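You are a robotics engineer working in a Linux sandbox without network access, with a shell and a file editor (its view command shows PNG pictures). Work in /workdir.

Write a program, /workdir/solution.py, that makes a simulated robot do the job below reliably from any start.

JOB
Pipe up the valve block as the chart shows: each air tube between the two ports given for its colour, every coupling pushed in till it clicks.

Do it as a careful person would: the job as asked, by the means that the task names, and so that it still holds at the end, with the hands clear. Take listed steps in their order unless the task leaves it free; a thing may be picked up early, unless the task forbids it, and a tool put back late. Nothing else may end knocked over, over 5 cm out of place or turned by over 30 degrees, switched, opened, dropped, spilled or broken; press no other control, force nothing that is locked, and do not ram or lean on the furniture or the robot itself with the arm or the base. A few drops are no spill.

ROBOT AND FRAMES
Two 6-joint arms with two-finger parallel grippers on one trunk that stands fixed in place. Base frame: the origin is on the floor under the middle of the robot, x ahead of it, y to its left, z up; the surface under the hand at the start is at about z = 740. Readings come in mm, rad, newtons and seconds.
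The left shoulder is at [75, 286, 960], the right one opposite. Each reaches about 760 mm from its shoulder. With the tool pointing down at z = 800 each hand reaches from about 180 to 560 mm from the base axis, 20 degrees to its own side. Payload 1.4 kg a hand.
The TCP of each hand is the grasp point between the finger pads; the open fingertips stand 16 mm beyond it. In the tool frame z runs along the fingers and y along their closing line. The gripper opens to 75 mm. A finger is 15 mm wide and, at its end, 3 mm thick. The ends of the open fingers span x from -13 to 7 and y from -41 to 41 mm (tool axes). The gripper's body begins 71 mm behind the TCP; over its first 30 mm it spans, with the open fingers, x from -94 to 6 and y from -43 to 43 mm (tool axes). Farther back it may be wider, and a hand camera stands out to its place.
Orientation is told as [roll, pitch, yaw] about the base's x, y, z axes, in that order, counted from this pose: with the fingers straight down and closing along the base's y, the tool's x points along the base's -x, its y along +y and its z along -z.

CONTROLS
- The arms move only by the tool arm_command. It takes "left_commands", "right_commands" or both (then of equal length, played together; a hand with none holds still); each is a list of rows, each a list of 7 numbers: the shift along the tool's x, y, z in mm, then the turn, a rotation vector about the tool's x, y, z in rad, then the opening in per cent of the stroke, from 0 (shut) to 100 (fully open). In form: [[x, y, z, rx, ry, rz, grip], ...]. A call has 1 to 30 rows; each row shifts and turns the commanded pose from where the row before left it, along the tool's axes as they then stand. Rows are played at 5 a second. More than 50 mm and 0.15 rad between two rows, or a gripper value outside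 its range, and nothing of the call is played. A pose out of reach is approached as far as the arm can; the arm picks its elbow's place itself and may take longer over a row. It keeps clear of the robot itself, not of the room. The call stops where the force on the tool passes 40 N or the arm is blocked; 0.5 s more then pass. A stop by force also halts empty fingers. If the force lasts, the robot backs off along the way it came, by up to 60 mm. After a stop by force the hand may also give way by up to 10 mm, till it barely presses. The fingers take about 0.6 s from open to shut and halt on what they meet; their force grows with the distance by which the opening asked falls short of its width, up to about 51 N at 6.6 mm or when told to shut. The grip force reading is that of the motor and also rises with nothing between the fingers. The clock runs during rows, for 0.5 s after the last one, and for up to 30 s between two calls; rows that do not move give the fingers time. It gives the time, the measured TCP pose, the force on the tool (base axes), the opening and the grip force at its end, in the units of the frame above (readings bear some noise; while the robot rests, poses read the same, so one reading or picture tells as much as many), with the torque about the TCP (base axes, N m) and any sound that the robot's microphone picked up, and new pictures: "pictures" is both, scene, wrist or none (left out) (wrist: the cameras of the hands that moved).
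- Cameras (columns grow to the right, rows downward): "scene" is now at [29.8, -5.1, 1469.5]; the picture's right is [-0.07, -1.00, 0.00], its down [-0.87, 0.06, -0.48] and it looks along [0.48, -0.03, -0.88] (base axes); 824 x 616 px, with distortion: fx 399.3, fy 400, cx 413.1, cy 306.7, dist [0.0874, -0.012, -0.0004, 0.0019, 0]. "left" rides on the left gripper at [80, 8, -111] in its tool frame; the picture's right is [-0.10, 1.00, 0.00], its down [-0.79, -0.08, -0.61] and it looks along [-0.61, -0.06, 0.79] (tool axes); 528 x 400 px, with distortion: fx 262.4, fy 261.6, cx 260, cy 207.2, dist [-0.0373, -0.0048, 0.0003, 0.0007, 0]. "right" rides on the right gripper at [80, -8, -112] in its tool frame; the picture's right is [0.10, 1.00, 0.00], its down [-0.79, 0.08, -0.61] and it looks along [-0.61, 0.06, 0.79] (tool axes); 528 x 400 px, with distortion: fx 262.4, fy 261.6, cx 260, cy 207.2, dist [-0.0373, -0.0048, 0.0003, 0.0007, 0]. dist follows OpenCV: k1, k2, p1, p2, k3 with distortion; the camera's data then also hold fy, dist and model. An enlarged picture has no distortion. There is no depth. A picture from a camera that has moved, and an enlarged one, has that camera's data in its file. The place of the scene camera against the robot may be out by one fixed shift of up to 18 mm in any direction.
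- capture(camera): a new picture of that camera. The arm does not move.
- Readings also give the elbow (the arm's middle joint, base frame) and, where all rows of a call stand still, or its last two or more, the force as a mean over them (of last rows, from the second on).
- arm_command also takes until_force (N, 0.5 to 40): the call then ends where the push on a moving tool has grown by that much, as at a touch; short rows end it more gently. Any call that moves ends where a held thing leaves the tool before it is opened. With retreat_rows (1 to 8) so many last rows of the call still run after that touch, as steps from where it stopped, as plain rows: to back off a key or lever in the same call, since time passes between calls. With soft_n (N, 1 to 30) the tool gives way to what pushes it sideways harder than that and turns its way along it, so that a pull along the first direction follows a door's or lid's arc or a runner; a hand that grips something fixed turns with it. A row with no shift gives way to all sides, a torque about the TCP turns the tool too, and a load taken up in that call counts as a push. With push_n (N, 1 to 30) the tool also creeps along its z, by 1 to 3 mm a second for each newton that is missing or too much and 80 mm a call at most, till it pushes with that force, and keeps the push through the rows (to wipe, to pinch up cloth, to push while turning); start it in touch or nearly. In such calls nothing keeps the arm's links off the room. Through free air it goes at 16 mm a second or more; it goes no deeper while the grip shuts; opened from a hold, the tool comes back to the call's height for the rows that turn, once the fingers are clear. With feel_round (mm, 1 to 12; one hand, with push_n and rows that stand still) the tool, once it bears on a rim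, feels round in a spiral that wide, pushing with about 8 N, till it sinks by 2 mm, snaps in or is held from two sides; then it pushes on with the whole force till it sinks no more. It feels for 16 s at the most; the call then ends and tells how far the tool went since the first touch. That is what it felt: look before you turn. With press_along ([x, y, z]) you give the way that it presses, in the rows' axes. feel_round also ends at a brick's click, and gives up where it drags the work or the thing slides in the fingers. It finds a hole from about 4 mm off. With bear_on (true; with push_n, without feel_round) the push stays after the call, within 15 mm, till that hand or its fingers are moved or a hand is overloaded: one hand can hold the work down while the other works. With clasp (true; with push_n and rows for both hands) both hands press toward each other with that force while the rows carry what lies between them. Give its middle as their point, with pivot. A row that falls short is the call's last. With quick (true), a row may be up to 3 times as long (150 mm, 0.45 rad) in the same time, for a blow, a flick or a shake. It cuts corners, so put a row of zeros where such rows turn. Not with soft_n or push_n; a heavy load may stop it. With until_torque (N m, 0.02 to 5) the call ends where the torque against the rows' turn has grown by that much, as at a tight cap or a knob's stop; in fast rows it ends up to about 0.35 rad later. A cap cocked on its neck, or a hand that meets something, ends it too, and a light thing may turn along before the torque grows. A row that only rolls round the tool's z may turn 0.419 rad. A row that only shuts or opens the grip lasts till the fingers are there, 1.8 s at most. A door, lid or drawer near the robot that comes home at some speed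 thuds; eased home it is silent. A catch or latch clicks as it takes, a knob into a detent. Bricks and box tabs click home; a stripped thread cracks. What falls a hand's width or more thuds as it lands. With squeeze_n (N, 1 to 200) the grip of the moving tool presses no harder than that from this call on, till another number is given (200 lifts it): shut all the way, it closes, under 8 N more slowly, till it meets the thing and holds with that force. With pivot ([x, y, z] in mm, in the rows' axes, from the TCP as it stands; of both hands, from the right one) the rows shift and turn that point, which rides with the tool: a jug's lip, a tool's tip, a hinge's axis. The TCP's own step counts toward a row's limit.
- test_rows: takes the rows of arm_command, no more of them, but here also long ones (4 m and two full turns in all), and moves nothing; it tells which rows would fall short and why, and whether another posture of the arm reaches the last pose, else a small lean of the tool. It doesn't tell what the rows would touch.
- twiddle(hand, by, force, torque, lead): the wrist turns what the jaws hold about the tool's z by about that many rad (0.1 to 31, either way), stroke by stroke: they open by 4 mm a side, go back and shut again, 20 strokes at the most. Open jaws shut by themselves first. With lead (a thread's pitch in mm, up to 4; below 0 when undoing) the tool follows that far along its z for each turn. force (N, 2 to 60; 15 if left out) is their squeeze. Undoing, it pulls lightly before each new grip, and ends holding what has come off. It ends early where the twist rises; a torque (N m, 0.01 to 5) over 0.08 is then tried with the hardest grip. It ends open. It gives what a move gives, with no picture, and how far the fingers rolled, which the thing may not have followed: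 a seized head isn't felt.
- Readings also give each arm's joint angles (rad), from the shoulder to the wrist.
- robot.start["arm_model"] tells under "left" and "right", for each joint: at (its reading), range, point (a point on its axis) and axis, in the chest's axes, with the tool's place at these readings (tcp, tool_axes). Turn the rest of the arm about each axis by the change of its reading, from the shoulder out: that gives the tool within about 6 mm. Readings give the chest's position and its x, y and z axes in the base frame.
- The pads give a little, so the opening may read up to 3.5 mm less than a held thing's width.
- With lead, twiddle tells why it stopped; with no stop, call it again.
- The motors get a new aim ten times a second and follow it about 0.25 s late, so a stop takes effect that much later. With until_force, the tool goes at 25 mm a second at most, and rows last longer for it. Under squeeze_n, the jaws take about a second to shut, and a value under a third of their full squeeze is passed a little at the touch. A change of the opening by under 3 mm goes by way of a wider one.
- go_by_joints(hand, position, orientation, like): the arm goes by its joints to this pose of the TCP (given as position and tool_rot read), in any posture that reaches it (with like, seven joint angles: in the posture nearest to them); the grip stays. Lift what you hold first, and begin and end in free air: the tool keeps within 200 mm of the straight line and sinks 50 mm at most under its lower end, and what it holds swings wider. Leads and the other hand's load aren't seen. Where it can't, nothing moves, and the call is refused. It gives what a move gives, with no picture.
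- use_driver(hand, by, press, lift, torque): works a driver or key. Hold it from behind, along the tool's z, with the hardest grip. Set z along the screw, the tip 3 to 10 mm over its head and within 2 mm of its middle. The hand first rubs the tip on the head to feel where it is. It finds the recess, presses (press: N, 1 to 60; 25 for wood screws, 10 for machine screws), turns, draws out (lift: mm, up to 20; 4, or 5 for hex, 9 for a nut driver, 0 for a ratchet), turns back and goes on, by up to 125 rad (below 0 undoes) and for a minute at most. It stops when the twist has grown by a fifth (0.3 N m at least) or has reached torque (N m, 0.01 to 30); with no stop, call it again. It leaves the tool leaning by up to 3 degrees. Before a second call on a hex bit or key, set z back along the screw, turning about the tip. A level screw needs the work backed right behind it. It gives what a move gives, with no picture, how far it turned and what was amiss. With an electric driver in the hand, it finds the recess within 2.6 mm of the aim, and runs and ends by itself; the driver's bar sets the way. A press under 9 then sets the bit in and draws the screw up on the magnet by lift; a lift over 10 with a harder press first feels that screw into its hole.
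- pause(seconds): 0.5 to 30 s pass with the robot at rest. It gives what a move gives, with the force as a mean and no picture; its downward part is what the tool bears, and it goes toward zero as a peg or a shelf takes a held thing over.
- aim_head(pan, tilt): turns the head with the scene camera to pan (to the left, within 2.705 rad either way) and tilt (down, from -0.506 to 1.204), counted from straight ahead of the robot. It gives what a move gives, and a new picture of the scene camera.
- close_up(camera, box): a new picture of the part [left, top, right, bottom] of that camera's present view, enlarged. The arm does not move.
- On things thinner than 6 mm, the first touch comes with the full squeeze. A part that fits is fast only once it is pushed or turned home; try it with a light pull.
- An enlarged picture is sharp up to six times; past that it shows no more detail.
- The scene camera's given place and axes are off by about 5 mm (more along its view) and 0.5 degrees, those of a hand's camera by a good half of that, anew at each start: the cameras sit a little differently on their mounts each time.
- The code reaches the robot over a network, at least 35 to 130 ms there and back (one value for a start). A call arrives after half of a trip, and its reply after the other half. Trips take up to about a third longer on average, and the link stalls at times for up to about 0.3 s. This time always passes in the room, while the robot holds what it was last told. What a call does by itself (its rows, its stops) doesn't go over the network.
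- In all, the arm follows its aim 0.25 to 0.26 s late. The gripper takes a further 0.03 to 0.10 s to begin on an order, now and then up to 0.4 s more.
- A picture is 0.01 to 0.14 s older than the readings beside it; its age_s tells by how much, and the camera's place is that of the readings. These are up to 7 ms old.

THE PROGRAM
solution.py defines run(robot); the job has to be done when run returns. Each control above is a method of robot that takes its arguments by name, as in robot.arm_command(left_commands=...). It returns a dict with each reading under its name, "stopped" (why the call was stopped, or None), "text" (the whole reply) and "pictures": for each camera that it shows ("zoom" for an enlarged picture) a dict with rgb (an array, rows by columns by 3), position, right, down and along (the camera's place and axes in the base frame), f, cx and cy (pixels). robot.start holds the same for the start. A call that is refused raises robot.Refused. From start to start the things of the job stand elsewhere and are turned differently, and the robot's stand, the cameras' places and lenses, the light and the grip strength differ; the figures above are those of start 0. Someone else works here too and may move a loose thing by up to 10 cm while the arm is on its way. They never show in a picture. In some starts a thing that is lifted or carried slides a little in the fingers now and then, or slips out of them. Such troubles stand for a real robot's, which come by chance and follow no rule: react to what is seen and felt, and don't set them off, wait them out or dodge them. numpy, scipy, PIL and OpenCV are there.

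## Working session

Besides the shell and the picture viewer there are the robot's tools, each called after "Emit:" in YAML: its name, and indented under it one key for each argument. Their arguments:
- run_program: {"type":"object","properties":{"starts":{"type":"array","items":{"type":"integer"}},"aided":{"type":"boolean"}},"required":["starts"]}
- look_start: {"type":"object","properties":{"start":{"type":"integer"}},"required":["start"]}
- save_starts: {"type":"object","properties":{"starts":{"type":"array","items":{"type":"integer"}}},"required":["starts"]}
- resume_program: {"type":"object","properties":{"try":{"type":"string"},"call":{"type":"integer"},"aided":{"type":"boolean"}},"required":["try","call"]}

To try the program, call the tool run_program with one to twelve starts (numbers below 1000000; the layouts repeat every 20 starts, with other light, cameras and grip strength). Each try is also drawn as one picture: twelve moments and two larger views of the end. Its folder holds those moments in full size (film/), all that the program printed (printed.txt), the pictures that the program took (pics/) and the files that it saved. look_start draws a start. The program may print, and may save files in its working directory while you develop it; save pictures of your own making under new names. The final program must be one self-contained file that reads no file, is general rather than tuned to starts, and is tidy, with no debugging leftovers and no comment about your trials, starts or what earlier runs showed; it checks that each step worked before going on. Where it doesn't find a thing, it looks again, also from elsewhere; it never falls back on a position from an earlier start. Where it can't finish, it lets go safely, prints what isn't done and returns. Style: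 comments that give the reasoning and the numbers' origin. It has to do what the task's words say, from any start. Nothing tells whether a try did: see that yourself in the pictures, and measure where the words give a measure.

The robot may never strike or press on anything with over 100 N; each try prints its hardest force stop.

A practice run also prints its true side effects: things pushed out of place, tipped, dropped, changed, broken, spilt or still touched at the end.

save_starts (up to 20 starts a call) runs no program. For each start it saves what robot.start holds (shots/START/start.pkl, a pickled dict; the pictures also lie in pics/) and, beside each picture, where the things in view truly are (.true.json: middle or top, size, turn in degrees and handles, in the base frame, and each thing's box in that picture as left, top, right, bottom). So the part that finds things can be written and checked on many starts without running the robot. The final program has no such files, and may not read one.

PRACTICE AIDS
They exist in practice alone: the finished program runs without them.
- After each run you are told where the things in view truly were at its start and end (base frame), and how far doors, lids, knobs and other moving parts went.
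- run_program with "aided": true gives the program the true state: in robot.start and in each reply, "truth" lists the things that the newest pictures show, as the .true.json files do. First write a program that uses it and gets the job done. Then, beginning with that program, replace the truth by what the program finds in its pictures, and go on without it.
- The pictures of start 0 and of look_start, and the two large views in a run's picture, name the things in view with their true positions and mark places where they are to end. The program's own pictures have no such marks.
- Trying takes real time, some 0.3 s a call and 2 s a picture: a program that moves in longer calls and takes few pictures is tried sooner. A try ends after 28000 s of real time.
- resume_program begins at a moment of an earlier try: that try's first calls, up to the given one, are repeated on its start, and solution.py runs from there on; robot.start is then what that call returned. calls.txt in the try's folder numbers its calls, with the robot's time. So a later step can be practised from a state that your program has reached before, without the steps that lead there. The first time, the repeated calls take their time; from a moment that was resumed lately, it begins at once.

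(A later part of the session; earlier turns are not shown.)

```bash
                                    for left in PORT_LEFT[list(self.plugged)]))
        return [self.block, self.chart, plugs]

    def clearance(self, points):
        room = [self.beside_block(WALL_BOX), Fixture(np.zeros(3), 0, [ROBOT_BOX])]
        return min(fixture.clearance(points) for fixture in self.obstacles() + room)

    def halves(self):
        """The bench's two halves as (low corner, high corner), and some air in front of them."""
        middle = self.block.middle[1]
        return [((BENCH_X[0] - 20, y), (BENCH_X[1], y + BENCH_HALF_WIDTH - 10))
                for y in (middle - BENCH_HALF_WIDTH + 10, middle)]

    def head_views(self):
        return [(self.look([(x, y, TABLE_Z) for x, y in product(*zip(low, high))], 0), 0, low, high)
                for low, high in self.halves()]

    def survey(self, colour, views):
        """Find a tube in views, each as (view, what the fingers hide, low corner, high corner)."""
        found, own, clutter = [], [], [np.zeros((1, 3))]
        for view, fingers, low, high in views:
            hidden = np.maximum(fingers, view.cover(
                corners for fixture in self.obstacles() for corners in fixture.corners()))
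            for other in HUES:
                points = tube_points(view, other, low, high, hidden)
                (own if other == colour else clutter).append(points)
            headings = np.arange(0, 360, 10) * DEG
            for score, spot in spot_couplings(view, colour, low, high, headings, hidden, 3):
                coupling, share = fit_coupling(view, colour, spot, UP, (3, 3, 0.3, 0.02, 0.2))
                if score > 0.42:
                    found.append((score + share, coupling))
        couplings = [coupling for _, coupling in best_apart(found)]
        return Tube(colour, couplings[:len(self.free_ports(colour))], np.vstack(own),
                    cKDTree(np.vstack(clutter)))

    def check_plugs(self):
        """Strike off the plugged ports in front of which their tube's colour is not seen."""
        view = self.look(self.block.port([0, 11]), 50)
        patch = np.mgrid[-28:-12, -4:5, 0:1].reshape(3, 1, -1).T
        for colour, ports in self.wanted.items():
            for port in ports:
                pixels = view.project(self.block.port(port) + patch @ self.block.frame.T)
                if sample(view.likeness(colour), pixels).mean() < 0.15:
                    self.plugged.discard(port)


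# ---------------------------------------------------------------- planning

TRAVEL_Z = TABLE_Z + 160  # the fingertips pass over the block's knobs
HOVER = 60.0  # twice what the arm's height can be misread by
# 6 mm to spare on either side of a coupling, and still clear of one in the next port.
APPROACH_GAP = 26.0
ROLLS = np.array([0, 7, -7, 14, -14, 21, -21, 28, -28]) * DEG

Plugging = namedtuple("Plugging", "arm grip port")
Carrying = namedtuple("Carrying", "arm pinch path")


class Planner:
    """Chooses a tube's next step.  Costs are in mm of leeway given up."""

    def __init__(self, bench, arms):
        self.bench, self.block, self.arms = bench, bench.block, arms
        self.misses = []  # places where a hand has come up empty

    def misses_at(self, points):
        return sum(np.linalg.norm(points - miss, axis=-1) < 14 for miss in self.misses)

    def can_take(self, arm, goal):
        goals = goal, shifted(goal, up=HOVER)
        return arm.reaches(*goals) and all(
            self.bench.clearance(to_world(arm.pose_for(each), hand_points(APPROACH_GAP))) > 6
            for each in goals)

    def grip(self, arm, coupling):
        """The least rolled goal at which an arm can take a coupling, or None."""
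        arm.held = GRIP
        grips = (coupling._replace(roll=roll) for roll in ROLLS)
        return next((grip for grip in grips if self.can_take(arm, grip)), None)

    def pinch(self, arm, axis):
        """The least tilted goal at which an arm can take a tube, or None."""
        arm.held = PINCH
        for angle in (0, 14, 28, 42):  # any more, and the camera comes down on the table
            pinch = arm.tilted(Axis(axis.point, level(heading_of(axis.ahead))), angle * DEG)
            # Rolled any more, the upper fingertip would pass over the tube.
            pinch = pinch._replace(roll=np.clip(pinch.roll, -9 * DEG, 9 * DEG))
            if self.can_take(arm, pinch):
                return pinch
        return None

    def mouth(self, arm, port):
        """The goal with the pin's tip at a port's mouth, or None if it is out of reach."""
        for roll in ROLLS[:5]:
            mouth = shifted(Axis(self.block.port(port), self.block.inward, roll), -PIN_TIP)
            if arm.reaches(shifted(mouth, 15), shifted(mouth, -45, 55)):
                return mouth
        return None

    def bed(self, tube):
        """A free place in front of a tube's ports for its loose ends, or the middle between them."""
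        lefts = PORT_LEFT[self.bench.free_ports(tube.colour)]
        # Slanting inward, the tube's bend comes to lie away from the tubes already plugged.
        ahead = turn(-np.sign(PORT_LEFT[self.bench.wanted[tube.colour]].mean()) * 25 * DEG * UP)
        frame = ahead @ self.block.frame
        depth, aside = np.mgrid[75:126:10, -150:151:10].reshape(2, -1)
        beds = self.block.world(np.column_stack([-depth, lefts.mean() + aside,
                                                 np.full(len(depth), LYING_Z - PORT_Z)]))
        # A tube's two ends hang 54 mm apart.
        ends = product((-15, 15), (-27, 27) if len(lefts) == 2 else (0,), (0,))
        room = np.min([tube.clutter.query(beds + frame @ end)[0] for end in ends], axis=0)
        cost = np.maximum(40 - room, 0) ** 2 / 10 + 0.1 * np.abs(aside) + 0.3 * (depth - 75)
        tether = self.bench.tether(tube.colour)
        if tether is not None:
            cost += np.maximum(np.abs(np.abs((beds - tether) @ self.block.left) - 110) - 60, 0)
        return Axis(beds[cost.argmin()], frame[:, 0])

    def other_end_cost(self, tube, coupling, port):
        """How badly the tube's other end will lie once this one is in a port."""
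        others = [other for other in tube.couplings if other is not coupling]
        if not others:
            return UNFIT
        depth, left, _ = self.block.local(others[0].point)
        aside = left - PORT_LEFT[port]
        # That end swings round to point away from the port, and a hand still has to take it
        # from behind.
        cost = UNFIT * (others[0].ahead @ self.block.inward < 0.3 or not -160 < depth < -35
                        or abs(aside) > 270)
        # It should lie toward its own port, and the tube should not be drawn across it.
        cost += 200 * (aside * (PORT_LEFT[self.bench.wanted[tube.colour]] - PORT_LEFT[port]).sum() < 0)
        cost += 100 * (aside * (left - self.block.local(coupling.point)[1]) < 0)
        return cost + 2 * max(70 - abs(aside), 0) + 0.1 * abs(PORT_LEFT[port])

    def plugging(self, tube, choosy):
        """The best way to plug one of a tube's ends as it lies, or None."""
        ports = self.bench.free_ports(tube.colour)
        options = []
        for port, coupling, arm in product(ports, tube.couplings, self.arms):
            grip = self.grip(arm, coupling)
            mouth = grip and self.mouth(arm, port)
            if not mouth:
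                continue
            room = tube.clutter.query(coupling.point)[0]
            cost = (3 * max(25 - room, 0) + 0.05 * np.linalg.norm(coupling.point - arm.shoulder)
                    + 2 * (abs(grip.roll) + abs(mouth.roll)) / DEG
                    + UNFIT / 2 * self.misses_at(coupling.point))
            if len(ports) == 2:
                cost += self.other_end_cost(tube, coupling, port)
            if cost < UNFIT or not choosy:
                options.append((cost, Plugging(arm, grip, port)))
        return min(options, key=lambda option: option[0])[1] if options else None

    def carrying(self, tube):
        """The best way to take a tube by the hose and bring its ends to their bed, or None."""
        tether = self.bench.tether(tube.colour)
        if not len(tube.points) or (tether is None and not tube.couplings):
            return None
        if tube.couplings:
            lengths = np.min([lengths_along(tube.points, shifted(coupling, BODY[-1][0]).point)
                              for coupling in tube.couplings], axis=0)
        else:
            root = tube.points[np.linalg.norm(tube.points - tether, axis=1).argmin()]
            lengths = TUBE_LENGTH - lengths_along(tube.points, root)
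        # A loose tube is taken by its middle, a tethered one near its loose end.
        best = TUBE_LENGTH / 2 + 10 if tether is None else 60
        costs = (np.abs(lengths - best) + 4 * np.maximum(20 - tube.clutter.query(tube.points)[0], 0)
                 + 20 * self.misses_at(tube.points) + UNFIT * (tube.points[:, 0] < BENCH_X[0] + 15))
        bed = self.bed(tube)
        while costs.min() < 130:
            index = costs.argmin()
            costs[np.linalg.norm(tube.points - tube.points[index], axis=1) < 7] = np.inf
            axis = tube_axis(tube.points, lengths, index)
            free = lengths[index] if tether is not None else max(lengths[index], TUBE_LENGTH - lengths[index])
            for arm, way in product(sorted(self.arms, key=lambda arm: -arm.outward * axis.point[1]),
                                    (1, -1) if axis.ahead[0] > 0 else (-1, 1)):
                pinch = self.pinch(arm, Axis(axis.point, way * axis.ahead))
                # The coupling adds 44 mm to what hangs, and the bend takes some away.
                path = pinch and self.path(arm, pinch, way, bed, max(free, 20) + 35, tether)
                if path:
                    return Carrying(arm, pinch, path)
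        return None

    def path(self, arm, pinch, way, bed, hang, tether):
        """Goals that lift a pinched tube and lay it down drawing back, so that its ends trail.

        hang: how far the pins hang under the fingers.  way: 1 if the hand heads toward the
        loose end, else -1.  Returns None if the wrist cannot turn as needed.
        """
        def aloft(point, height, ahead):
            point = np.array([max(point[0], BENCH_X[0] + 10), point[1], TABLE_Z + height])
            if tether is not None:
                slack = 0.85 * (TUBE_LENGTH + 35 - hang)
                point = tether + (point - tether) * min(slack / np.linalg.norm(point - tether), 1)
            return Axis(point, ahead)

        height = hang + 70  # the pins pass over the plugged tubes
        rising = [] if tether is not None else [aloft(pinch.point, height, level(heading_of(pinch.ahead)))]
        depth, left, _ = self.block.local(pinch.point)
        if depth > -70 and abs(left) > PORT_LEFT[0]:  # the ends have to go round the block's corner
            corner = self.block.world((-70, np.sign(left) * np.clip(abs(left), 300, 400), 0))
            rising.append(aloft(corner, height, level(heading_of(pinch.ahead))))
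        tips = shifted(bed, PIN_TIP).point
        # A loose tube may be turned either way; a tethered one must not be given a curl.
        sides = ((-arm.outward, arm.outward) if tether is None
                 else (way * np.copysign(1, (bed.point - tether) @ self.block.left),))
        for across in sorted((side * np.cross(UP, bed.ahead) for side in sides),
                             key=lambda across: -across @ pinch.ahead):
            laying = [aloft(tips - hang * np.cos(angle) * bed.ahead, hang * np.sin(angle), across)
                      for angle in (75 * DEG, 55 * DEG, 35 * DEG, np.arcsin(28 / hang))]
            if arm.reaches(*laying[1:]):
                goals = [*rising, aloft(tips - 25 * bed.ahead, height, across),
                         aloft(tips, hang + 15, across), *laying]
                return goals
        return None


# ---------------------------------------------------------------- the job

HELD_GAP = (10.0, 15.5)  # a body of 14 mm, less what the pads give
PINCHED_GAP = 0.5  # a tube of 4 mm reads 1 to 2


class Job:
    def __init__(self, robot):
        self.arms = [Arm(robot, "left"), Arm(robot, "right")]
        self.bench = Bench(robot)
        self.block = self.planner = None
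        self.carried = Counter()  # how often each tube has been laid out

    # ------------------------------------------------------------ getting ready

    @staticmethod
    def parking(arm):
        """High over the bench's front corner: out of the head camera's way, and off the wall."""
        return Axis(np.array([290.0, 410 * arm.outward, 1010]), turn([0, LEAN / 2, 0])[:, 0])

    @staticmethod
    def overhead(arm, goal):
        return arm.within_reach(shifted(goal, up=max(TRAVEL_Z - goal.point[2], 0)))

    def calibrate(self, arm):
        """Find the camera's place on the hand, then the hand's errors by the row of ports."""
        parking, views = self.parking(arm), []
        for step in range(7):
            arm.move(parking._replace(point=parking.point + step * np.array([10, -45 * arm.outward, 0])))
            views.append(arm.look(to_world(arm.pose, arm.fingertips()), 14)[0])
            if len(views) >= 3 and arm.locate_camera(views):
                break
        else:
            raise Setback(f"the {arm.side} camera does not see its fingers")
        learnt = 0
        for left, heading in ((10, 0), (170, -25), (40, 20), (-20, 0), (110, 0), (30, 0), (120, -15)):
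            left, heading = left * arm.outward, heading * arm.outward * DEG
            arm.move(Axis(self.block.world((-105, left, 125)), turn(heading * UP) @ self.block.inward))
            near = self.block.world((0, left + 235 * np.tan(heading), 0))
            half = (190 if learnt else 270) * self.block.left
            view, _ = arm.look([near - half, near + half], 0)
            # At first the error may pass the ports' spacing, so nearly all have to be seen.
            row = find_port_row(view, near, self.block.left, 7 if learnt else 10)
            if not row:
                continue
            ports = self.block.port(list(row))
            distances = np.linalg.norm(ports - view.origin, axis=1, keepdims=True)
            seen = view.origin + view.rays(np.array(list(row.values()))) * distances
            if not learnt or np.abs((seen - ports) @ self.block.left).max() < 25:
                arm.learn(view, zip(seen, ports), along=50.0, across=0.8)
                learnt += 1
            if learnt == 3:
                return
        if not learnt:
            raise Setback(f"the {arm.side} camera does not find the ports")

    def hand_views(self):
        """Views of the bench from the hands, for what the head cannot make out."""
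        views = []
        for arm in self.arms:
            arm.held = PINCH
            for y in self.block.middle[1] + arm.outward * np.array([390, 130]):
                low, high = (BENCH_X[0] - 20, y - 130), (BENCH_X[1] - 100, y + 130)
                arm.move(arm.within_reach(Axis(np.array([460, y, 990]), turn([0, -0.25, 0])[:, 0])))
                views.append((*arm.look([(*low, TABLE_Z), (*high, TABLE_Z)], 60), low, high))
            self.withdraw(arm)
        return views

    # ------------------------------------------------------------ moving a tube

    def sight_tube(self, arm, tube, pinch, shift, window):
        """How far, to the hand's camera, a tube lies from where the head saw it."""
        near = pinch.point + shift
        view, fingers = arm.look(near, window + 45)
        seen = tube_points(view, tube.colour, near[:2] - window - 35, near[:2] + window + 35, fingers)
        more, share = tube_shift(seen, tube.points + shift, window) if len(seen) > 15 else (0, 0)
        if share < 0.4:
            raise Setback("the tube is not where it was seen")
        return shift + more

    def carry(self, tube, plan):
        """Lift a tube by the hose and lay it in front of its ports."""
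        arm, pinch, path = plan
        arm.held, arm.opening = PINCH, APPROACH_GAP
        path = [arm.within_reach(goal) for goal in path]
        arm.move(self.overhead(arm, pinch), speed=200)
        shift = np.zeros(3)
        for window in (40, 12):
            shift = self.sight_tube(arm, tube, plan.pinch, shift, window)
            pinch = pinch._replace(point=plan.pinch.point + shift)
            if window == 40:
                pinch = self.planner.pinch(arm, pinch) or pinch
            arm.settle(shifted(pinch, up=45), 2.5, speed=100)
        arm.touch_down(pinch)
        arm.set_opening(0.0)
        for goals in ([shifted(pinch, up=30), *path[:-6]], path[-6:-5], path[-5:]):
            if arm.gap < PINCHED_GAP:
                raise Setback("the tube is not in the fingers")
            arm.move(*goals, speed=90)
        self.carried[tube.colour] += 1
        arm.set_opening(APPROACH_GAP)

    # ------------------------------------------------------------ taking a coupling

    def sight_coupling(self, arm, colour, guess, window):
        """Find a lying coupling with the hand's camera, within a window (mm) of a guess."""
        view, fingers = arm.look(guess.point, window + 16)
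        headings = heading_of(guess.ahead) + np.arange(-24, 25, 6) * DEG
        spots = spot_couplings(view, colour, guess.point[:2] - window, guess.point[:2] + window,
                               headings, fingers, 2)
        fits = [fit_coupling(view, colour, start, UP, (8, 3, 5, 6 * DEG, 10 * DEG), fingers)
                for start in (guess, *(spot._replace(roll=guess.roll) for _, spot in spots))]
        coupling, share = max(
            fits, key=lambda fit: fit[1] - np.linalg.norm(fit[0].point - guess.point) / 200)
        if share < 0.5:
            raise Setback("the coupling is not where it was seen")
        return coupling

    def pick(self, arm, colour, grip):
        arm.held, arm.opening = GRIP, APPROACH_GAP
        arm.move(self.overhead(arm, grip), shifted(grip, up=HOVER), speed=200)
        grip = self.sight_coupling(arm, colour, grip, 28)
        arm.settle(shifted(grip, up=20), 2.0)
        grip = self.sight_coupling(arm, colour, grip, 8)
        # Rolled, the lower of the open fingers would meet the table first.
        short = max((APPROACH_GAP / 2 + 2) * abs(np.sin(grip.roll)) - 1.5, 0)
        arm.settle(shifted(grip, up=short + 3), 1.0)
        arm.move(shifted(grip, up=short))
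        arm.set_opening(0.0)
        self.check_hold(arm)
        arm.move(shifted(grip, up=25), shifted(grip, up=HOVER), speed=80)
        self.measure_hold(arm, colour)
        depth = self.block.local(grip.point)[0]
        if depth > -45:  # from beside the block, come round its corner
            arm.move(arm.within_reach(grip._replace(
                point=grip.point - (depth + 75) * self.block.inward + 90 * UP)), speed=90)

    @staticmethod
    def check_hold(arm):
        if not HELD_GAP[0] < arm.gap < HELD_GAP[1]:
            raise Setback("the coupling is not in the fingers")

    def measure_hold(self, arm, colour):
        """See how the coupling sits.  The pads keep it centred, but it may slide between them."""
        self.check_hold(arm)
        view, fingers = arm.look(arm.place.point, 18)
        pose = arm.pose
        starts = [(0, 0, up, pitch * DEG, 0)
                  for up, pitch in ((0, 0), (-2, 0), (2, 0), (0, 5), (0, -6))]
        seen, share = fit_coupling(view, colour, arm.place, pose.axes @ HAND_UP,
                                   (2.0, 0.3, 2, 5 * DEG, 0.7 * DEG), fingers, starts)
        if share < 0.35:
            raise Setback("the coupling sits badly in the fingers")
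        arm.held = Axis(to_local(pose, seen.point), seen.ahead @ pose.axes)

    # ------------------------------------------------------------ plugging

    def sight_ports(self, arm, port, reach):
        """Correct the hand's pose by the free ports within reach (mm) of one, if any is seen."""
        ports = self.block.port([other for other in range(12) if other not in self.bench.plugged
                                 and abs(PORT_LEFT[other] - PORT_LEFT[port]) <= reach])
        held = arm.place
        view, fingers = arm.look([held.point, *ports], 18)
        shell = held.point + 1.05 * rings(SLEEVE + BODY) @ frame_along(held.ahead).T
        fits = fit_ports(view, ports, self.block.frame, np.maximum(fingers, view.cover([shell])))
        pairs = [(seen, known) for known, (seen, share) in zip(ports, fits) if share > 0.25]
        if pairs:
            arm.learn(view, pairs)
        return bool(pairs)

    def line_up(self, arm, colour, port, mouth):
        """Bring the pin to a port's mouth; tells whether the port was seen on the way."""
        # From above the row shows under the fingers; from in front the port between them.
        arm.move(shifted(mouth, -45, 55), speed=90)
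        self.check_hold(arm)
        self.sight_ports(arm, port, 90)
        arm.move(shifted(mouth, -40, 10), speed=90)
        seen = False
        for ahead, up in ((-22, -4), (-10, -6)):
            arm.settle(shifted(mouth, ahead, up), 1.5, PIN_TIP)
            self.measure_hold(arm, colour)
            seen |= self.sight_ports(arm, port, 50)
        if seen:
            arm.settle(shifted(mouth, -5), 0.6, PIN_TIP)  # the port takes a pin up to 2 mm off
            arm.move(shifted(mouth, 2), speed=10)
        return seen

    def push_home(self, arm, mouth, force):
        """Push the coupling in and pull lightly; tells whether it stayed."""
        home = shifted(mouth, PIN_TIP - SLEEVE[0][0])
        arm.press(shifted(mouth, 4), (1, 2, 4, 6))
        # The latch takes about 20 N.  A push that lingers there would count as a blocked arm.
        arm.press(home, [*np.arange(force, 7, -4)[::-1], *np.arange(force, 0, -5), 0])
        seated = arm.place.point
        arm.press(home, (-2, -4, -6, -6))
        # Held fast, the hand gives about 3 mm to this pull; free, it comes back by over 10.
        if (seated - arm.place.point) @ mouth.ahead > 6.5:
            return False
        arm.press(home, (-3, 0))
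        return True

    def plug(self, arm, colour, port):
        mouth = self.planner.mouth(arm, port)
        if not mouth:
            raise Setback(f"port {PORT_NAMES[port]} is out of reach")
        stayed = False
        for force in (22, 26, 28):
            if not stayed and not self.line_up(arm, colour, port, mouth):
                continue
            clicks = arm.clicks
            try:
                stayed = self.push_home(arm, mouth, force)
            except Setback:
                stayed = arm.clicks > clicks  # a stop must not make the hand tear it out again
            if stayed and arm.clicks > clicks:
                break
            if not stayed:
                arm.press(shifted(mouth, -3), (0,))
                arm.move(shifted(mouth, -25), speed=40)
        if not stayed:
            raise Setback(f"the coupling did not click into port {PORT_NAMES[port]}")
        self.bench.plugged.add(port)
        arm.set_opening(APPROACH_GAP)
        print(f"{colour}: clicked into port {PORT_NAMES[port]}")

    # ------------------------------------------------------------ letting go

    def put_down(self, arm, tube):
        """Lay what the fingers still hold on the tube's bed."""
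        bed, place = self.planner.bed(tube), arm.place
        if arm.held is PINCH:
            bed = Axis(shifted(bed, -60).point, level(heading_of(place.ahead)))
        if place.point[2] > LYING_Z + 15:
            above = shifted(bed, -10, max(place.point[2] - LYING_Z, HOVER))
            arm.move(*map(arm.within_reach, (above, shifted(bed, up=35), shifted(bed, up=4))), speed=80)

    def withdraw(self, arm):
        """Let go, rise clear and park."""
        for attempt in range(4):
            try:
                if arm.opening < APPROACH_GAP:
                    arm.set_opening(APPROACH_GAP)
                if attempt >= 2:  # the shoulder alone lifts the hand out of any posture
                    arm.sweep([arm.joints - [0, 0.2, 0, 0, 0, 0]], 60)
                elif arm.place.point[2] < TRAVEL_Z:
                    arm.move(shifted(arm.place, -5, 30), speed=60)
                arm.held = GRIP
                clear = [] if attempt >= 2 else [self.overhead(arm, shifted(arm.place, -10))]
                arm.move(*clear, self.parking(arm), speed=220 / (1 + attempt))
                return
            except Setback as setback:
                print(f"withdrawing: {setback}")

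    # ------------------------------------------------------------ the whole

    def choose(self, tube):
        choosy = self.carried[tube.colour] < 2
        return (self.planner.plugging(tube, choosy) or self.planner.carrying(tube)
                or self.planner.plugging(tube, False))

    def advance(self, colour):
        """Look at a tube and do the next thing that it needs."""
        tube = self.bench.survey(colour, self.bench.head_views())
        plan = self.choose(tube)
        if not plan:
            tube = self.bench.survey(colour, self.hand_views())
            plan = self.choose(tube)
        if not plan:
            raise Setback("no loose end is seen that a hand can take")
        try:
            if isinstance(plan, Carrying):
                self.carry(tube, plan)
            else:
                self.pick(plan.arm, colour, plan.grip)
                self.plug(plan.arm, colour, plan.port)
        except Setback as setback:
            print(f"{colour}: {setback}")
            self.planner.misses.append(plan[1].point)
            if plan.arm.opening == 0 and plan.arm.gap > PINCHED_GAP:
                self.put_down(plan.arm, tube)
        finally:
            self.withdraw(plan.arm)

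    def work(self):
        for arm in self.arms:
            self.withdraw(arm)
        self.bench.find_fixtures()
        self.block, self.planner = self.bench.block, Planner(self.bench, self.arms)
        for arm in self.arms:
            self.calibrate(arm)
            self.withdraw(arm)
        wanted = self.bench.wanted
        # From the middle outward, so that there is always free table on a tube's outer side.
        order = sorted(wanted, key=lambda colour: np.abs(PORT_LEFT[wanted[colour]]).max())
        for _ in range(2):
            for colour in order:
                try:
                    for _ in range(6):
                        if self.bench.free_ports(colour):
                            self.advance(colour)
                except Setback as setback:
                    print(f"{colour}: {setback}")
            self.bench.check_plugs()
            if len(self.bench.plugged) == 12:
                return


def run(robot):
    job = Job(robot)
    try:
        job.work()
    except Setback as setback:
        print(f"Not done: {setback}.")
    for colour in job.bench.wanted:
        for port in job.bench.free_ports(colour):
            print(f"Not done: the {colour} tube is not in port {PORT_NAMES[port]}.")
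E
python - <<'E'
import sys;sys.path.insert(0,'/workdir/dev')
from sub import sub
sub('/workdir/src/4_job.py',[('''Plugging = namedtuple''','''UNFIT = 1000.0  # the cost from which a way is taken only for want of another

Plugging = namedtuple'''),('''-28]) * DEG

UNFIT''','''-28]) * DEG
UNFIT''')])
sub('/workdir/src/1_head.py',[('TUBE_LENGTH = 290.0\n','PLUG_LENGTH = 37.0  # what stands out of a port\nTUBE_LENGTH = 290.0\n')])
sub('/workdir/src/2_vision.py',[(('''    spots = []
    for score, axis in sorted''','def tube_points'),'''    return [spot for spot in best_apart(found) if spot[0] > 0.3][:count]


'''),('def spot_couplings','''def best_apart(found):
    """Of (score, axis) pairs, best first, those that are not a better one seen again."""
    kept = []
    for score, axis in sorted(found, key=lambda pair: -pair[0]):
        if all(np.linalg.norm(axis.point - other.point) > 12 for _, other in kept):
            kept.append((score, axis))
    return kept


def spot_couplings''')])
sub('/workdir/dev/debug.py',[(("_wrap(Job,'find_fixtures'","_run=run"),'''_wrap(Bench,'find_fixtures',lambda r,b,j:(_D.update(job=j),_log('block',j.block.middle,round(heading_of(j.block.inward)/DEG,1),j.eye_error,'chart',j.chart.middle,round(heading_of(j.chart.inward)/DEG))))
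def _sv(r,b,j,c,views):
    _log('survey',c,[_ax(a)+f' L{j.block.local(a.point)[:2]}' for a in r.couplings],len(r.points))
    _D['rec'].append(('survey',_D['call'],c,set(j.plugged),[tuple(a) for a in r.couplings],r.points,r.clutter.data))
_wrap(Bench,'survey',_sv)
_wrap(Bench,'check_plugs',lambda r,b,j:_log('check_plugs lost',b-j.plugged),lambda j:set(j.plugged))
def _ch(r,b,j,t):
    _log('plan',r and (type(r).__name__,r[0].side,_ax(r[1]),PORT_NAMES[r[2]] if isinstance(r,Plugging) else f'tips L{j.block.local(r.path[-5].point)} {_ax(r.path[-1])}'),f'{_t.process_time()-b:.1f}s')
    if r: _D['rec']+=[('marks',_D['call']-k,r[1].point[None]) for k in (0,1)]
_wrap(Job,'choose',_ch,lambda *a:_t.process_time())
def _share(): return [x for x in _D['rec'] if x[0]=='coupling' and x[1]==_D['call']]
_wrap(Job,'sight_coupling',lambda r,b,j,a,c,g,w:_log('  sight',_ax(r),'d',(r.point-g.point)@frame_along(g.ahead),[round(float(x[-1]),2) for x in _share()]))
def _mh(r,b,j,a,*k):
    F=frame_along(HAND_AHEAD,HAND_UP);d=a.held.ahead@F
    _log('  held',(a.held.point-GRIP.point)@F,'yaw,pitch',d[1:]/DEG,'tip',(shifted(a.held,30).point-shifted(GRIP,30).point)@F,[round(float(x[-1]),2) for x in _share()],a.gap)
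_wrap(Job,'measure_hold',_mh)
_wrap(globals(),'tube_shift',lambda r,b,s,k,w:(_log('  tube shift',r[0],round(r[1],2),len(s)),_D['rec'].append(('marks',_D['call'],(k+r[0])[::5]))))
_wrap(Arm,'touch_down',lambda r,b,a,g:_log('  touch',(a.place.point-g.point)@frame_along(level(heading_of(g.ahead))),_D['call']-b),lambda *a:_D['call'])
_wrap(Job,'put_down',lambda r,b,j,a,*k:_log('  put down',a.gap,_ax(a.place)))
def _js(r,b,j,*k): _D['J']=j
_wrap(Job,'__init__',_js)
'''),
("        _pk.dump(_D['rec'],open('rec.pkl','wb'))","""        if 'job' in _D: _D['rec'].append(('bench',-1,[(f.middle,heading_of(f.inward)) for f in (_D['job'].block,_D['job'].chart)],_D['job'].wanted,[(a.misreading.state,tuple(a.mount)) for a in _D['J'].arms]))
        _pk.dump(_D['rec'],open('rec.pkl','wb'))"""),
("a.gap,r))","a.gap))")])
E
cd /workdir; sh dev/build.sh; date
```

```text
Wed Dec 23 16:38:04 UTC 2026
```

Emit:
run_program:
  starts: [10,3,1]

```text
start 10: the program ran to its end; ended at 852 s after 670 calls; force stops 0; side effects: none; picture: runs/021_start10/film.png
truly, at the start (base frame, mm): blue air tube middle [479.0, 356.0, 744.0]; blue coupling middle [426.0, 282.0, 747.0], turned 156.0 degrees; blue coupling middle [471.0, 261.0, 747.0], turned 156.0 degrees; black air tube middle [591.0, 481.0, 743.0]; black coupling middle [527.0, 412.0, 747.0], turned 153.0 degrees; black coupling middle [572.0, 390.0, 747.0], turned 153.0 degrees; yellow air tube middle [481.0, -337.0, 743.0]; yellow coupling middle [428.0, -259.0, 747.0], turned 19.0 degrees; yellow coupling middle [476.0, -243.0, 747.0], turned 19.0 degrees; green air tube middle [414.0, 502.0, 743.0]; green coupling middle [403.0, 408.0, 747.0], turned -171.0 degrees; green coupling middle [452.0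, 416.0, 747.0], turned -171.0 degrees; red air tube middle [327.0, -325.0, 743.0]; red coupling middle [337.0, -232.0, 747.0], turned -21.0 degrees; red coupling middle [383.0, -250.0, 747.0], turned -21.0 degrees; orange air tube middle [582.0, -338.0, 743.0]
truly, at the end (base frame, mm): blue air tube middle [394.0, 182.0, 774.0]; blue coupling middle [473.0, 236.0, 782.0], turned -121.0 degrees; blue coupling middle [473.0, 149.0, 782.0], turned 90.0 degrees; black air tube middle [238.0, 373.0, 712.0]; black coupling middle [271.0, 412.0, 747.0], turned 103.0 degrees; black coupling middle [282.0, 331.0, 747.0], turned -133.0 degrees; yellow air tube middle [391.0, -3.0, 768.0]; yellow coupling middle [473.0, 73.0, 782.0], turned -90.0 degrees; yellow coupling middle [472.0, -82.0, 781.0], turned -89.0 degrees; green air tube middle [392.0, 111.0, 767.0]; green coupling middle [472.0, 35.0, 782.0], turned -90.0 degrees; green coupling middle [473.0, 190.0, 782.0], turned -90.0 degrees; red air tube middle [392.0, -84.0, 766.0]; red coupling middle [473.0, -3.0, 782.0], turned -89.0 degrees; red coupling middle [472.0, -166.0, 781.0], turned -89.0 degrees; orange air tube middle [384.0, -85.0, 771.0]
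orange: the tube is not in the fingers
black: the tube is not in the fingers
black: the tube is not where it was seen
black: the tube is not where it was seen
black: the tube is not in the fingers
black: the tube is not in the fingers
black: no loose end is seen that a hand can take
Not done: the black tube is not in port A.
Not done: the black tube is not in port 2.
plugged 10 cpu 82

start 3: the program ran to its end; ended at 917 s after 728 calls; force stops 0; side effects: none; picture: runs/021_start3/film.png
truly, at the start (base frame, mm): blue air tube middle [402.0, 244.0, 743.0]; blue coupling middle [328.0, 186.0, 747.0], turned 143.0 degrees; blue coupling middle [368.0, 156.0, 747.0], turned 143.0 degrees; black air tube middle [569.0, 298.0, 743.0]; black coupling middle [518.0, 219.0, 747.0], turned 163.0 degrees; black coupling middle [566.0, 204.0, 747.0], turned 163.0 degrees; yellow air tube middle [404.0, -338.0, 743.0]; yellow coupling middle [375.0, -247.0, 747.0], turned -32.0 degrees; yellow coupling middle [418.0, -273.0, 747.0], turned -32.0 degrees; green air tube middle [370.0, 339.0, 743.0]; green coupling middle [295.0, 283.0, 747.0], turned 142.0 degrees; green coupling middle [335.0, 253.0, 747.0], turned 142.0 degrees; red air tube middle [379.0, -463.0, 743.0]; red coupling middle [345.0, -375.0, 747.0], turned 6.0 degrees; red coupling middle [394.0, -370.0, 747.0], turned 7.0 degrees; orange air tube middle [653.0, -343.0, 743.0]
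truly, at the end (base frame, mm): blue air tube middle [384.0, 92.0, 773.0]; blue coupling middle [473.0, 136.0, 782.0], turned 90.0 degrees; blue coupling middle [473.0, 49.0, 782.0], turned 90.0 degrees; black air tube middle [392.0, 93.0, 773.0]; black coupling middle [473.0, 174.0, 782.0], turned 90.0 degrees; black coupling middle [473.0, 11.0, 782.0], turned 90.0 degrees; yellow air tube middle [426.0, -102.0, 789.0]; yellow coupling middle [472.0, -27.0, 782.0], turned -91.0 degrees; yellow coupling middle [472.0, -183.0, 782.0], turned 91.0 degrees; green air tube middle [391.0, 13.0, 771.0]; green coupling middle [473.0, 90.0, 782.0], turned 90.0 degrees; green coupling middle [473.0, -65.0, 782.0], turned 89.0 degrees; red air tube middle [392.0, -187.0, 768.0]; red coupling middle [471.0, -103.0, 782.0], turned -90.0 degrees; red coupling middle [472.0, -266.0, 782.0], turned -89.0 degrees; orange air tube middle [436.0, -130.0, 783.0]
yellow: the tube is not where it was seen
orange: the tube is not in the fingers
orange: the tube is not in the fingers
orange: the tube is not in the fingers
orange: the tube is not in the fingers
orange: the tube is not where it was seen
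orange: the tube is not where it was seen
orange: no loose end is seen that a hand can take
Not done: the orange tube is not in port 6.
Not done: the orange tube is not in port E.
plugged 10 cpu 94

start 1: the program ran to its end; ended at 1091 s after 891 calls; force stops 0; side effects: none; picture: runs/021_start1/film.png
truly, at the start (base frame, mm): blue air tube middle [449.0, 384.0, 743.0]; blue coupling middle [438.0, 290.0, 747.0], turned -172.0 degrees; blue coupling middle [487.0, 298.0, 747.0], turned -172.0 degrees; black air tube middle [625.0, 369.0, 743.0]; black coupling middle [625.0, 275.0, 747.0], turned -164.0 degrees; black coupling middle [673.0, 289.0, 747.0], turned -164.0 degrees; yellow air tube middle [461.0, -430.0, 743.0]; yellow coupling middle [431.0, -340.0, 747.0], turned 3.0 degrees; yellow coupling middle [481.0, -338.0, 747.0], turned 3.0 degrees; green air tube middle [382.0, 263.0, 743.0]; green coupling middle [374.0, 169.0, 747.0], turned -169.0 degrees; green coupling middle [423.0, 179.0, 747.0], turned -169.0 degrees; red air tube middle [324.0, -298.0, 743.0]; red coupling middle [323.0, -204.0, 747.0], turned -14.0 degrees; red coupling middle [372.0, -217.0, 747.0], turned -14.0 degrees; orange air tube middle [605.0, -384.0, 743.0]
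truly, at the end (base frame, mm): blue air tube middle [384.0, 142.0, 768.0]; blue coupling middle [473.0, 99.0, 782.0], turned -90.0 degrees; blue coupling middle [473.0, 186.0, 782.0], turned -91.0 degrees; black air tube middle [338.0, 137.0, 757.0]; black coupling middle [231.0, 207.0, 699.0], turned 56.0 degrees; black coupling middle [473.0, 61.0, 782.0], turned 90.0 degrees; yellow air tube middle [398.0, -52.0, 772.0]; yellow coupling middle [473.0, 23.0, 782.0], turned 90.0 degrees; yellow coupling middle [473.0, -132.0, 782.0], turned 89.0 degrees; green air tube middle [392.0, 62.0, 767.0]; green coupling middle [473.0, -15.0, 782.0], turned -91.0 degrees; green coupling middle [473.0, 140.0, 782.0], turned -90.0 degrees; red air tube middle [423.0, -154.0, 787.0]; red coupling middle [472.0, -216.0, 781.0], turned 93.0 degrees; red coupling middle [471.0, -54.0, 782.0], turned -87.0 degrees; orange air tube middle [360.0, -139.0, 757.0]
yellow: something is in the right hand's way
orange: the tube is not in the fingers
orange: the tube is not in the fingers
orange: the tube is not in the fingers
orange: the tube is not where it was seen
black: the tube is not in the fingers
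black: the tube is not in the fingers
black: no loose end is seen that a hand can take
orange: the coupling did not click into port E
orange: something is in the right hand's way
orange: something is in the right hand's way
orange: something is in the right hand's way
orange: something is in the right hand's way
black: no loose end is seen that a hand can take
Not done: the black tube is not in port A.
Not done: the orange tube is not in port E.
plugged 10 cpu 93
```

```bash
cd /workdir && cat > dev/lg.sh <<'E'
# lg.sh run from to [pattern]
awk -v a=$2 -v b=$3 '{n=substr($1,2)+0; if(n>=a&&n<=b) print}' /workdir/runs/$1/log.txt | grep -E "${4:-.}" | sed -E 's/ +/ /g; s/\[ /[/g; s/ \]/]/g; s/^\[([0-9]+) [0-9]+s\]/\1/' | cut -c1-170
E
for s in 10 3 1; do echo == $s; sh dev/lg.sh 021_start$s 0 9999 'Carrying|touch|tube shift|## |thud|STOP s|opening 0.0 [0-9]\.' | grep -v clicked | cut -c1-85; done
```

```text
== 10
34 plan ('Carrying', 'left', '[406.6 553.2 742.] h12.6 p0.0 r0', 'tips L[-47.8 45.8 1
36 tube shift [-13.3 24. 0.] 0.92 251
39 tube shift [-10.4 0. 0.] 0.96 123
51 touch [2.5 2.5 -19.7] 10
52 opening 0.0 2.4 [386.1 575.9 722.5] h12.6 p0.8 r-1
135 plan ('Carrying', 'right', '[509.3 -398.9 742.] h19.3 p0.0 r0', 'tips L[-47.8 -65
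137 tube shift [-5.3 0. 0.] 1.0 202
140 tube shift [-1.6 0. 0.] 1.0 130
149 touch [0.8 -0.1 -2.1] 7
150 opening 0.0 1.9 [503.6 -398.5 739.8] h19.1 p0.4 r0
231 plan ('Carrying', 'left', '[497.8 410.1 742.] h-10.3 p0.0 r0', 'tips L[-47.8 275.
233 tube shift [-2.7 5.3 0.] 1.0 247
236 tube shift [-7.2 0.8 0.] 0.99 143
247 touch [2.7 2.3 -12.7] 9
248 opening 0.0 1.6 [491.9 419.5 729.4] h-10.5 p0.6 r1
292 plan ('Carrying', 'left', '[292.6 272.8 742.] h-42.5 p0.0 r0', 'tips L[-47.8 169.
294 tube shift [0. -10.7 0.] 0.63 228
297 tube shift [1.6 -2.4 0.] 0.94 129
306 touch [0.9 0.6 -10.7] 8
307 opening 0.0 1.9 [296.7 259.5 731.4] h-42.1 p0.4 r1
350 plan ('Carrying', 'right', '[592.1 -403. 742.] h1.1 p27.5 r-6', 'tips L[-47.8 -18
352 tube shift [-2.7 0. 0.] 1.0 121
355 tube shift [-0.8 0. 0.] 1.0 151
361 touch [-0.5 -0.3 2.6] 5
362 opening 0.0 0.4 [589.2 -400.9 743.8] h2.6 p27.2 r-6
362 ## orange: the tube is not in the fingers
367 plan ('Carrying', 'right', '[605.4 -398.7 742.] h30.7 p21.9 r-9', 'tips L[-47.8 -
369 tube shift [0. 0. 0.] 1.0 163
371 tube shift [-3.2 0. 0.] 1.0 148
380 touch [1.1 -1.6 3.2] 6
381 opening 0.0 1.4 [603.6 -397.8 743.8] h34.1 p21.4 r-9
467 plan ('Carrying', 'left', '[616.8 529. 742.] h-32.2 p27.6 r9', 'tips L[-47.8 245.
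469 tube shift [5.3 8. 0.] 1.0 169
471 tube shift [12. 1.6 0.] 0.85 210
477 touch [2.3 3.1 17.3] 2
478 opening 0.0 0.0 [634.8 538.5 753.] h-32.2 p27.6 r9
478 ## black: the tube is not in the fingers
483 plan ('Carrying', 'left', '[602.5 529.5 742.] h14.9 p27.8 r4', 'tips L[-47.8 245.
485 tube shift [5.3 40. 0.] 0.5 220
488 tube shift [7.2 -12. 0.] 0.37 99
488 ## black: the tube is not where it was seen
492 plan ('Carrying', 'left', '[631.3 500.1 742.] h-92.3 p-18.4 r9', 'tips L[-47.8 24
494 tube shift [2.7 5.3 0.] 1.0 149
499 tube shift [4. 0.8 0.] 1.0 115
508 touch [-1.5 3.1 -3.3] 6
509 opening 0.0 2.3 [640.2 507. 737.2] h-92.4 p-18.5 r9
519 plan ('Carrying', 'left', '[299.4 341.1 742.] h-2.0 p0.0 r0', 'tips L[-47.8 245.8
521 tube shift [-5.3 0. 0.] 0.56 441
524 tube shift [-9.6 1.6 0.] 0.6 112
532 touch [2.2 -0. -7.3] 7
533 opening 0.0 2.6 [288.7 337.7 733.6] h-1.9 p0.6 r-2
541 plan ('Carrying', 'left', '[294. 311.7 742.] h-35.7 p0.0 r0', 'tips L[-47.8 245.8
543 tube shift [-5.3 -40. 0.] 0.49 512
545 tube shift [11.2 12. 0.] 0.33 33
545 ## black: the tube is not where it was seen
549 plan ('Carrying', 'left', '[296. 406.2 742.] h-87.8 p0.0 r0', 'tips L[-47.8 245.8
551 tube shift [-5.3 2.7 0.] 0.84 686
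554 tube shift [8.8 -0.8 0.] 0.88 195
562 touch [-3.6 8.4 -8.9] 7
563 opening 0.0 0.0 [301.1 410.8 732.7] h-87.7 p-1.0 r-0
563 ## black: the tube is not in the fingers
643 plan ('Carrying', 'left', '[279.7 413.6 742.] h-34.1 p0.0 r0', 'tips L[-47.8 245.
645 tube shift [-5.3 2.7 0.] 0.64 624
647 tube shift [0.8 2.4 0.] 1.0 247
653 touch [-2.4 2.1 3.5] 5
654 opening 0.0 0.0 [266.7 420.4 745.7] h-33.7 p-2.6 r-0
654 ## black: the tube is not in the fingers
669 ## black: no loose end is seen that a hand can take
670 ## Not done: the black tube is not in port A.
670 ## Not done: the black tube is not in port 2.
== 3
36 plan ('Carrying', 'left', '[408.7 374.4 742.] h-36.1 p0.0 r0', 'tips L[-47.8 45.8 
38 tube shift [-2.7 8. 0.] 1.0 202
40 tube shift [-2.4 -2.4 0.] 1.0 104
48 touch [-1.1 0.1 -3.3] 7
49 opening 0.0 2.2 [403.8 380.4 738.8] h-35.9 p0.4 r0
169 plan ('Carrying', 'right', '[402.1 -182. 742.] h-21.5 p10.7 r9', 'tips L[-47.8 -1
171 tube shift [-5.3 2.7 0.] 0.92 278
174 tube shift [-4.8 -0.8 0.] 1.0 103
182 touch [0.7 1.6 -2.] 6
183 opening 0.0 1.8 [394.2 -179.4 738.7] h-22.6 p11.2 r9
191 plan ('Carrying', 'right', '[389.4 -180.9 742.] h-17.6 p11.2 r8', 'tips L[-47.8 -
193 tube shift [-5.3 2.7 0.] 0.72 274
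195 tube shift [-9.6 4. 0.] 0.88 140
203 touch [1.3 1.1 -6.1] 7
204 opening 0.0 1.4 [376.8 -172. 735.8] h-17.7 p0.4 r1
212 plan ('Carrying', 'right', '[412.9 -181. 742.] h-70.9 p0.0 r0', 'tips L[-47.8 -12
214 tube shift [-10.7 2.7 0.] 0.41 311
217 tube shift [4. 2.4 0.] 0.22 169
217 ## yellow: the tube is not where it was seen
221 plan ('Carrying', 'right', '[421.2 -192.7 742.] h-65.7 p1.9 r9', 'tips L[-47.8 -1
223 tube shift [-37.3 -5.3 0.] 0.62 273
225 tube shift [-9.6 -3.2 0.] 0.7 217
234 touch [-0.7 1.4 -3.4] 7
235 opening 0.0 1.1 [386.3 -195.6 738.6] h-65.6 p-0.3 r3
243 plan ('Carrying', 'right', '[411.4 -208.4 742.] h-44.1 p7.4 r9', 'tips L[-47.8 -1
245 tube shift [-8. -2.7 0.] 0.7 256
248 tube shift [-3.2 4.8 0.] 0.98 119
256 touch [0.2 1.1 -2.9] 6
257 opening 0.0 1.1 [394. -211.2 737.1] h-44.9 p6.9 r7
265 plan ('Carrying', 'left', '[442.4 282. 742.] h-41.0 p0.0 r0', 'tips L[-47.8 235.8
267 tube shift [-2.7 5.3 0.] 1.0 220
270 tube shift [-0.8 -0.8 0.] 1.0 106
277 touch [0.3 -0.5 -1.7] 6
278 opening 0.0 1.8 [438.5 286.2 740.5] h-41.1 p0.3 r-0
365 plan ('Carrying', 'right', '[656. -413.3 742.] h-2.6 p41.7 r-5', 'tips L[-47.8 -2
367 tube shift [-5.3 -8. 0.] 1.0 109
370 tube shift [-7.2 0. 0.] 0.99 194
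378 touch [2.5 -0.7 3.7] 6
379 opening 0.0 0.0 [646.2 -421.4 745.3] h0.8 p42.0 r-8
379 ## orange: the tube is not in the fingers
384 plan ('Carrying', 'right', '[669.2 -414. 742.] h32.6 p33.3 r-9', 'tips L[-47.8 -2
386 tube shift [-5.3 -10.7 0.] 1.0 100
389 tube shift [-1.6 3.2 0.] 1.0 155
397 touch [1.8 -1.7 2.6] 6
398 opening 0.0 1.4 [664.2 -420.1 743.4] h32.9 p33.8 r-9
400 ## orange: the tube is not in the fingers
404 plan ('Carrying', 'right', '[429. -551.3 742.] h-66.6 p37.3 r9', 'tips L[-47.8 -2
406 tube shift [40. 24. 0.] 0.69 275
410 tube shift [8. 0. 0.] 0.42 312
416 touch [2.3 1.4 7.1] 4
417 opening 0.0 0.0 [484.5 -528.6 751.4] h-70.4 p22.4 r10
417 ## orange: the tube is not in the fingers
422 plan ('Carrying', 'right', '[391.8 -550.7 742.] h-58.6 p39.9 r9', 'tips L[-47.8 -
424 tube shift [2.7 34.7 0.] 0.55 321
426 tube shift [8.8 10.4 0.] 0.45 335
433 touch [3.2 2.1 -0.3] 6
434 opening 0.0 0.0 [408.4 -506.7 742.2] h-61.4 p25.4 r10
434 ## orange: the tube is not in the fingers
439 plan ('Carrying', 'right', '[426.6 -549.5 742.] h-68.8 p36.5 r9', 'tips L[-47.8 -
441 tube shift [32. 32. 0.] 0.56 324
443 tube shift [-2.4 9.6 0.] 0.36 365
443 ## orange: the tube is not where it was seen
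447 plan ('Carrying', 'right', '[401.4 -504.8 742.] h-48.8 p13.3 r4', 'tips L[-47.8 -
449 tube shift [40. 40. 0.] 0.34 303
449 ## orange: the tube is not where it was seen
453 plan ('Carrying', 'left', '[603.4 331.9 742.] h-64.1 p11.5 r9', 'tips L[-47.8 245
455 tube shift [0. 2.7 0.] 0.99 176
457 tube shift [-3.2 -0.8 0.] 1.0 83
464 touch [-0.6 1.2 1.7] 6
465 opening 0.0 2.2 [599.3 334.4 742.2] h-66.4 p10.3 r9
542 plan ('Carrying', 'right', '[395.8 -525.7 742.] h-12.3 p0.0 r0', 'tips L[-47.8 -2
544 tube shift [-13.3 -8. 0.] 0.83 150
546 tube shift [-3.2 1.6 0.] 0.81 97
555 touch [-0.5 0.1 -3.5] 7
556 opening 0.0 2.9 [380.9 -523.1 737.8] h-11.8 p0.3 r2
653 plan ('Carrying', 'right', '[434.1 -150.3 742.] h42.4 p26.5 r-9', 'tips L[-47.8 -
655 tube shift [5.3 13.3 0.] 0.89 85
658 tube shift [3.2 3.2 0.] 0.95 134
663 touch [6.1 -1.8 10.7] 4
664 opening 0.0 1.8 [441.9 -125.5 749.8] h45.7 p27.5 r-9
727 ## orange: no loose end is seen that a hand can take
728 ## Not done: the orange tube is not in port 6.
728 ## Not done: the orange tube is not in port E.
== 1
34 plan ('Carrying', 'left', '[370.4 309.3 742.] h11.7 p0.0 r0', 'tips L[-47.8 45.8 1
36 tube shift [-2.7 5.3 0.] 1.0 205
39 tube shift [-0.8 -0.8 0.] 1.0 114
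46 touch [1.5 2. -2.3] 6
47 opening 0.0 1.9 [368.3 318.1 739.7] h11.6 p0.0 r1
123 plan ('Carrying', 'right', '[464. -503. 742.] h0.7 p0.0 r0', 'tips L[-47.8 -65.8 
125 tube shift [-2.7 10.7 0.] 0.99 178
128 tube shift [3.2 -3.2 0.] 1.0 118
134 touch [0.5 -0.1 4.2] 5
135 opening 0.0 1.9 [464.6 -492.9 746.3] h0.4 p-0.3 r0
179 ## yellow: something is in the right hand's way
261 plan ('Carrying', 'left', '[438.6 431.2 742.] h8.7 p0.0 r0', 'tips L[-47.8 185.8 
263 tube shift [-2.7 2.7 0.] 1.0 219
266 tube shift [1.6 0.8 0.] 1.0 122
273 touch [-0. -0.9 -0.8] 6
274 opening 0.0 1.3 [438.2 437.8 741.5] h8.8 p0.2 r0
357 plan ('Carrying', 'right', '[630.8 -452.5 742.] h32.3 p31.4 r-9', 'tips L[-47.8 -
359 tube shift [0. 5.3 0.] 1.0 89
363 tube shift [0. -0.8 0.] 1.0 161
369 touch [0.6 0.7 4.2] 5
370 opening 0.0 0.0 [631.5 -446.9 744.7] h32.3 p31.9 r-9
370 ## orange: the tube is not in the fingers
375 plan ('Carrying', 'right', '[635.4 -471.7 742.] h26.5 p33.3 r-9', 'tips L[-47.8 -
377 tube shift [0. 2.7 0.] 1.0 92
379 tube shift [-1.6 4. 0.] 1.0 170
387 touch [2.3 -1.2 3.8] 6
388 opening 0.0 0.0 [638.6 -466. 746.9] h27.0 p34.0 r-10
388 ## orange: the tube is not in the fingers
393 plan ('Carrying', 'right', '[622.1 -465.1 742.] h2.1 p26.8 r-9', 'tips L[-47.8 -1
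395 tube shift [-2.7 2.7 0.] 1.0 93
399 tube shift [-0.8 2.4 0.] 1.0 155
406 touch [-0.3 -0.2 3.9] 5
407 opening 0.0 0.0 [619.6 -458. 744.7] h4.1 p26.9 r-8
407 ## orange: the tube is not in the fingers
412 plan ('Carrying', 'right', '[609.3 -461.2 742.] h-33.3 p27.0 r8', 'tips L[-47.8 -
414 ## orange: the tube is not where it was seen
417 plan ('Carrying', 'right', '[637.1 -462.2 742.] h33.1 p30.7 r-9', 'tips L[-47.8 -
419 tube shift [0. 5.3 0.] 1.0 98
422 tube shift [0. 1.6 0.] 1.0 154
428 touch [0.3 0.4 3.8] 5
429 opening 0.0 1.6 [639.7 -455. 745.6] h33.4 p31.2 r-9
471 plan ('Carrying', 'left', '[607.4 412.1 742.] h19.8 p27.8 r-4', 'tips L[-47.8 245
473 tube shift [2.7 0. 0.] 1.0 124
476 tube shift [-1.6 0. 0.] 1.0 173
482 touch [1. 0.8 3.] 5
483 opening 0.0 0.4 [609.4 414.3 744.5] h20.9 p27.8 r-4
483 ## black: the tube is not in the fingers
488 plan ('Carrying', 'left', '[594.7 406.1 742.] h53.7 p21.4 r-9', 'tips L[-47.8 245
490 tube shift [0. 0. 0.] 0.96 170
492 tube shift [1.6 0. 0.] 1.0 149
498 touch [0.9 -0.1 3.3] 5
499 opening 0.0 1.8 [598.2 407.5 743.9] h57.2 p20.6 r-9
507 plan ('Carrying', 'left', '[302.9 371.4 742.] h17.5 p0.0 r0', 'tips L[-47.8 245.8
509 tube shift [0. 2.7 0.] 0.6 183
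511 tube shift [0. -11.2 0.] 0.7 113
518 touch [2. -0.8 0.6] 6
519 opening 0.0 0.0 [305.2 364.3 742.7] h17.5 p-0.1 r1
519 ## black: the tube is not in the fingers
524 plan ('Carrying', 'left', '[293.5 357.9 742.] h72.1 p0.0 r0', 'tips L[-47.8 245.8
526 tube shift [-5.3 5.3 0.] 0.66 199
529 tube shift [2.4 -2.4 0.] 1.0 165
535 touch [0.4 0.3 0.7] 5
536 opening 0.0 1.6 [286.7 362.2 742.8] h72.3 p0.0 r1
618 ## black: no loose end is seen that a hand can take
620 plan ('Carrying', 'right', '[306.3 -367.2 742.] h-13.6 p0.0 r0', 'tips L[-47.8 -2
622 tube shift [-2.7 2.7 0.] 1.0 163
624 tube shift [-0.8 0.8 0.] 1.0 110
631 touch [0.8 1.3 1.1] 6
632 opening 0.0 1.6 [304.2 -365.6 743.1] h-13.6 p0.5 r0
760 HEARD None STOP stopped in row 8 (right hand): the arm was blocked; the commanded
762 ## orange: the coupling did not click into port E
768 plan ('Carrying', 'right', '[373.3 -191. 742.] h-42.5 p0.0 r0', 'tips L[-67.8 -16
770 tube shift [-8. 2.7 0.] 0.94 210
782 tube shift [6.4 -3.2 0.] 1.0 113
791 touch [4.1 5.3 2.5] 5
792 opening 0.0 2.1 [374.3 -194. 744.3] h-42.4 p0.1 r-1
813 ## orange: something is in the right hand's way
842 ## orange: something is in the right hand's way
859 ## orange: something is in the right hand's way
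876 ## orange: something is in the right hand's way
890 ## black: no loose end is seen that a hand can take
891 ## Not done: the black tube is not in port A.
891 ## Not done: the orange tube is not in port E.
```

```bash
cd /workdir && python dev/ov.py c3 w620 021_start10 292 519 021_start1 507 618 767 021_start3 168 190 403 652
```

```text
(no output)
```

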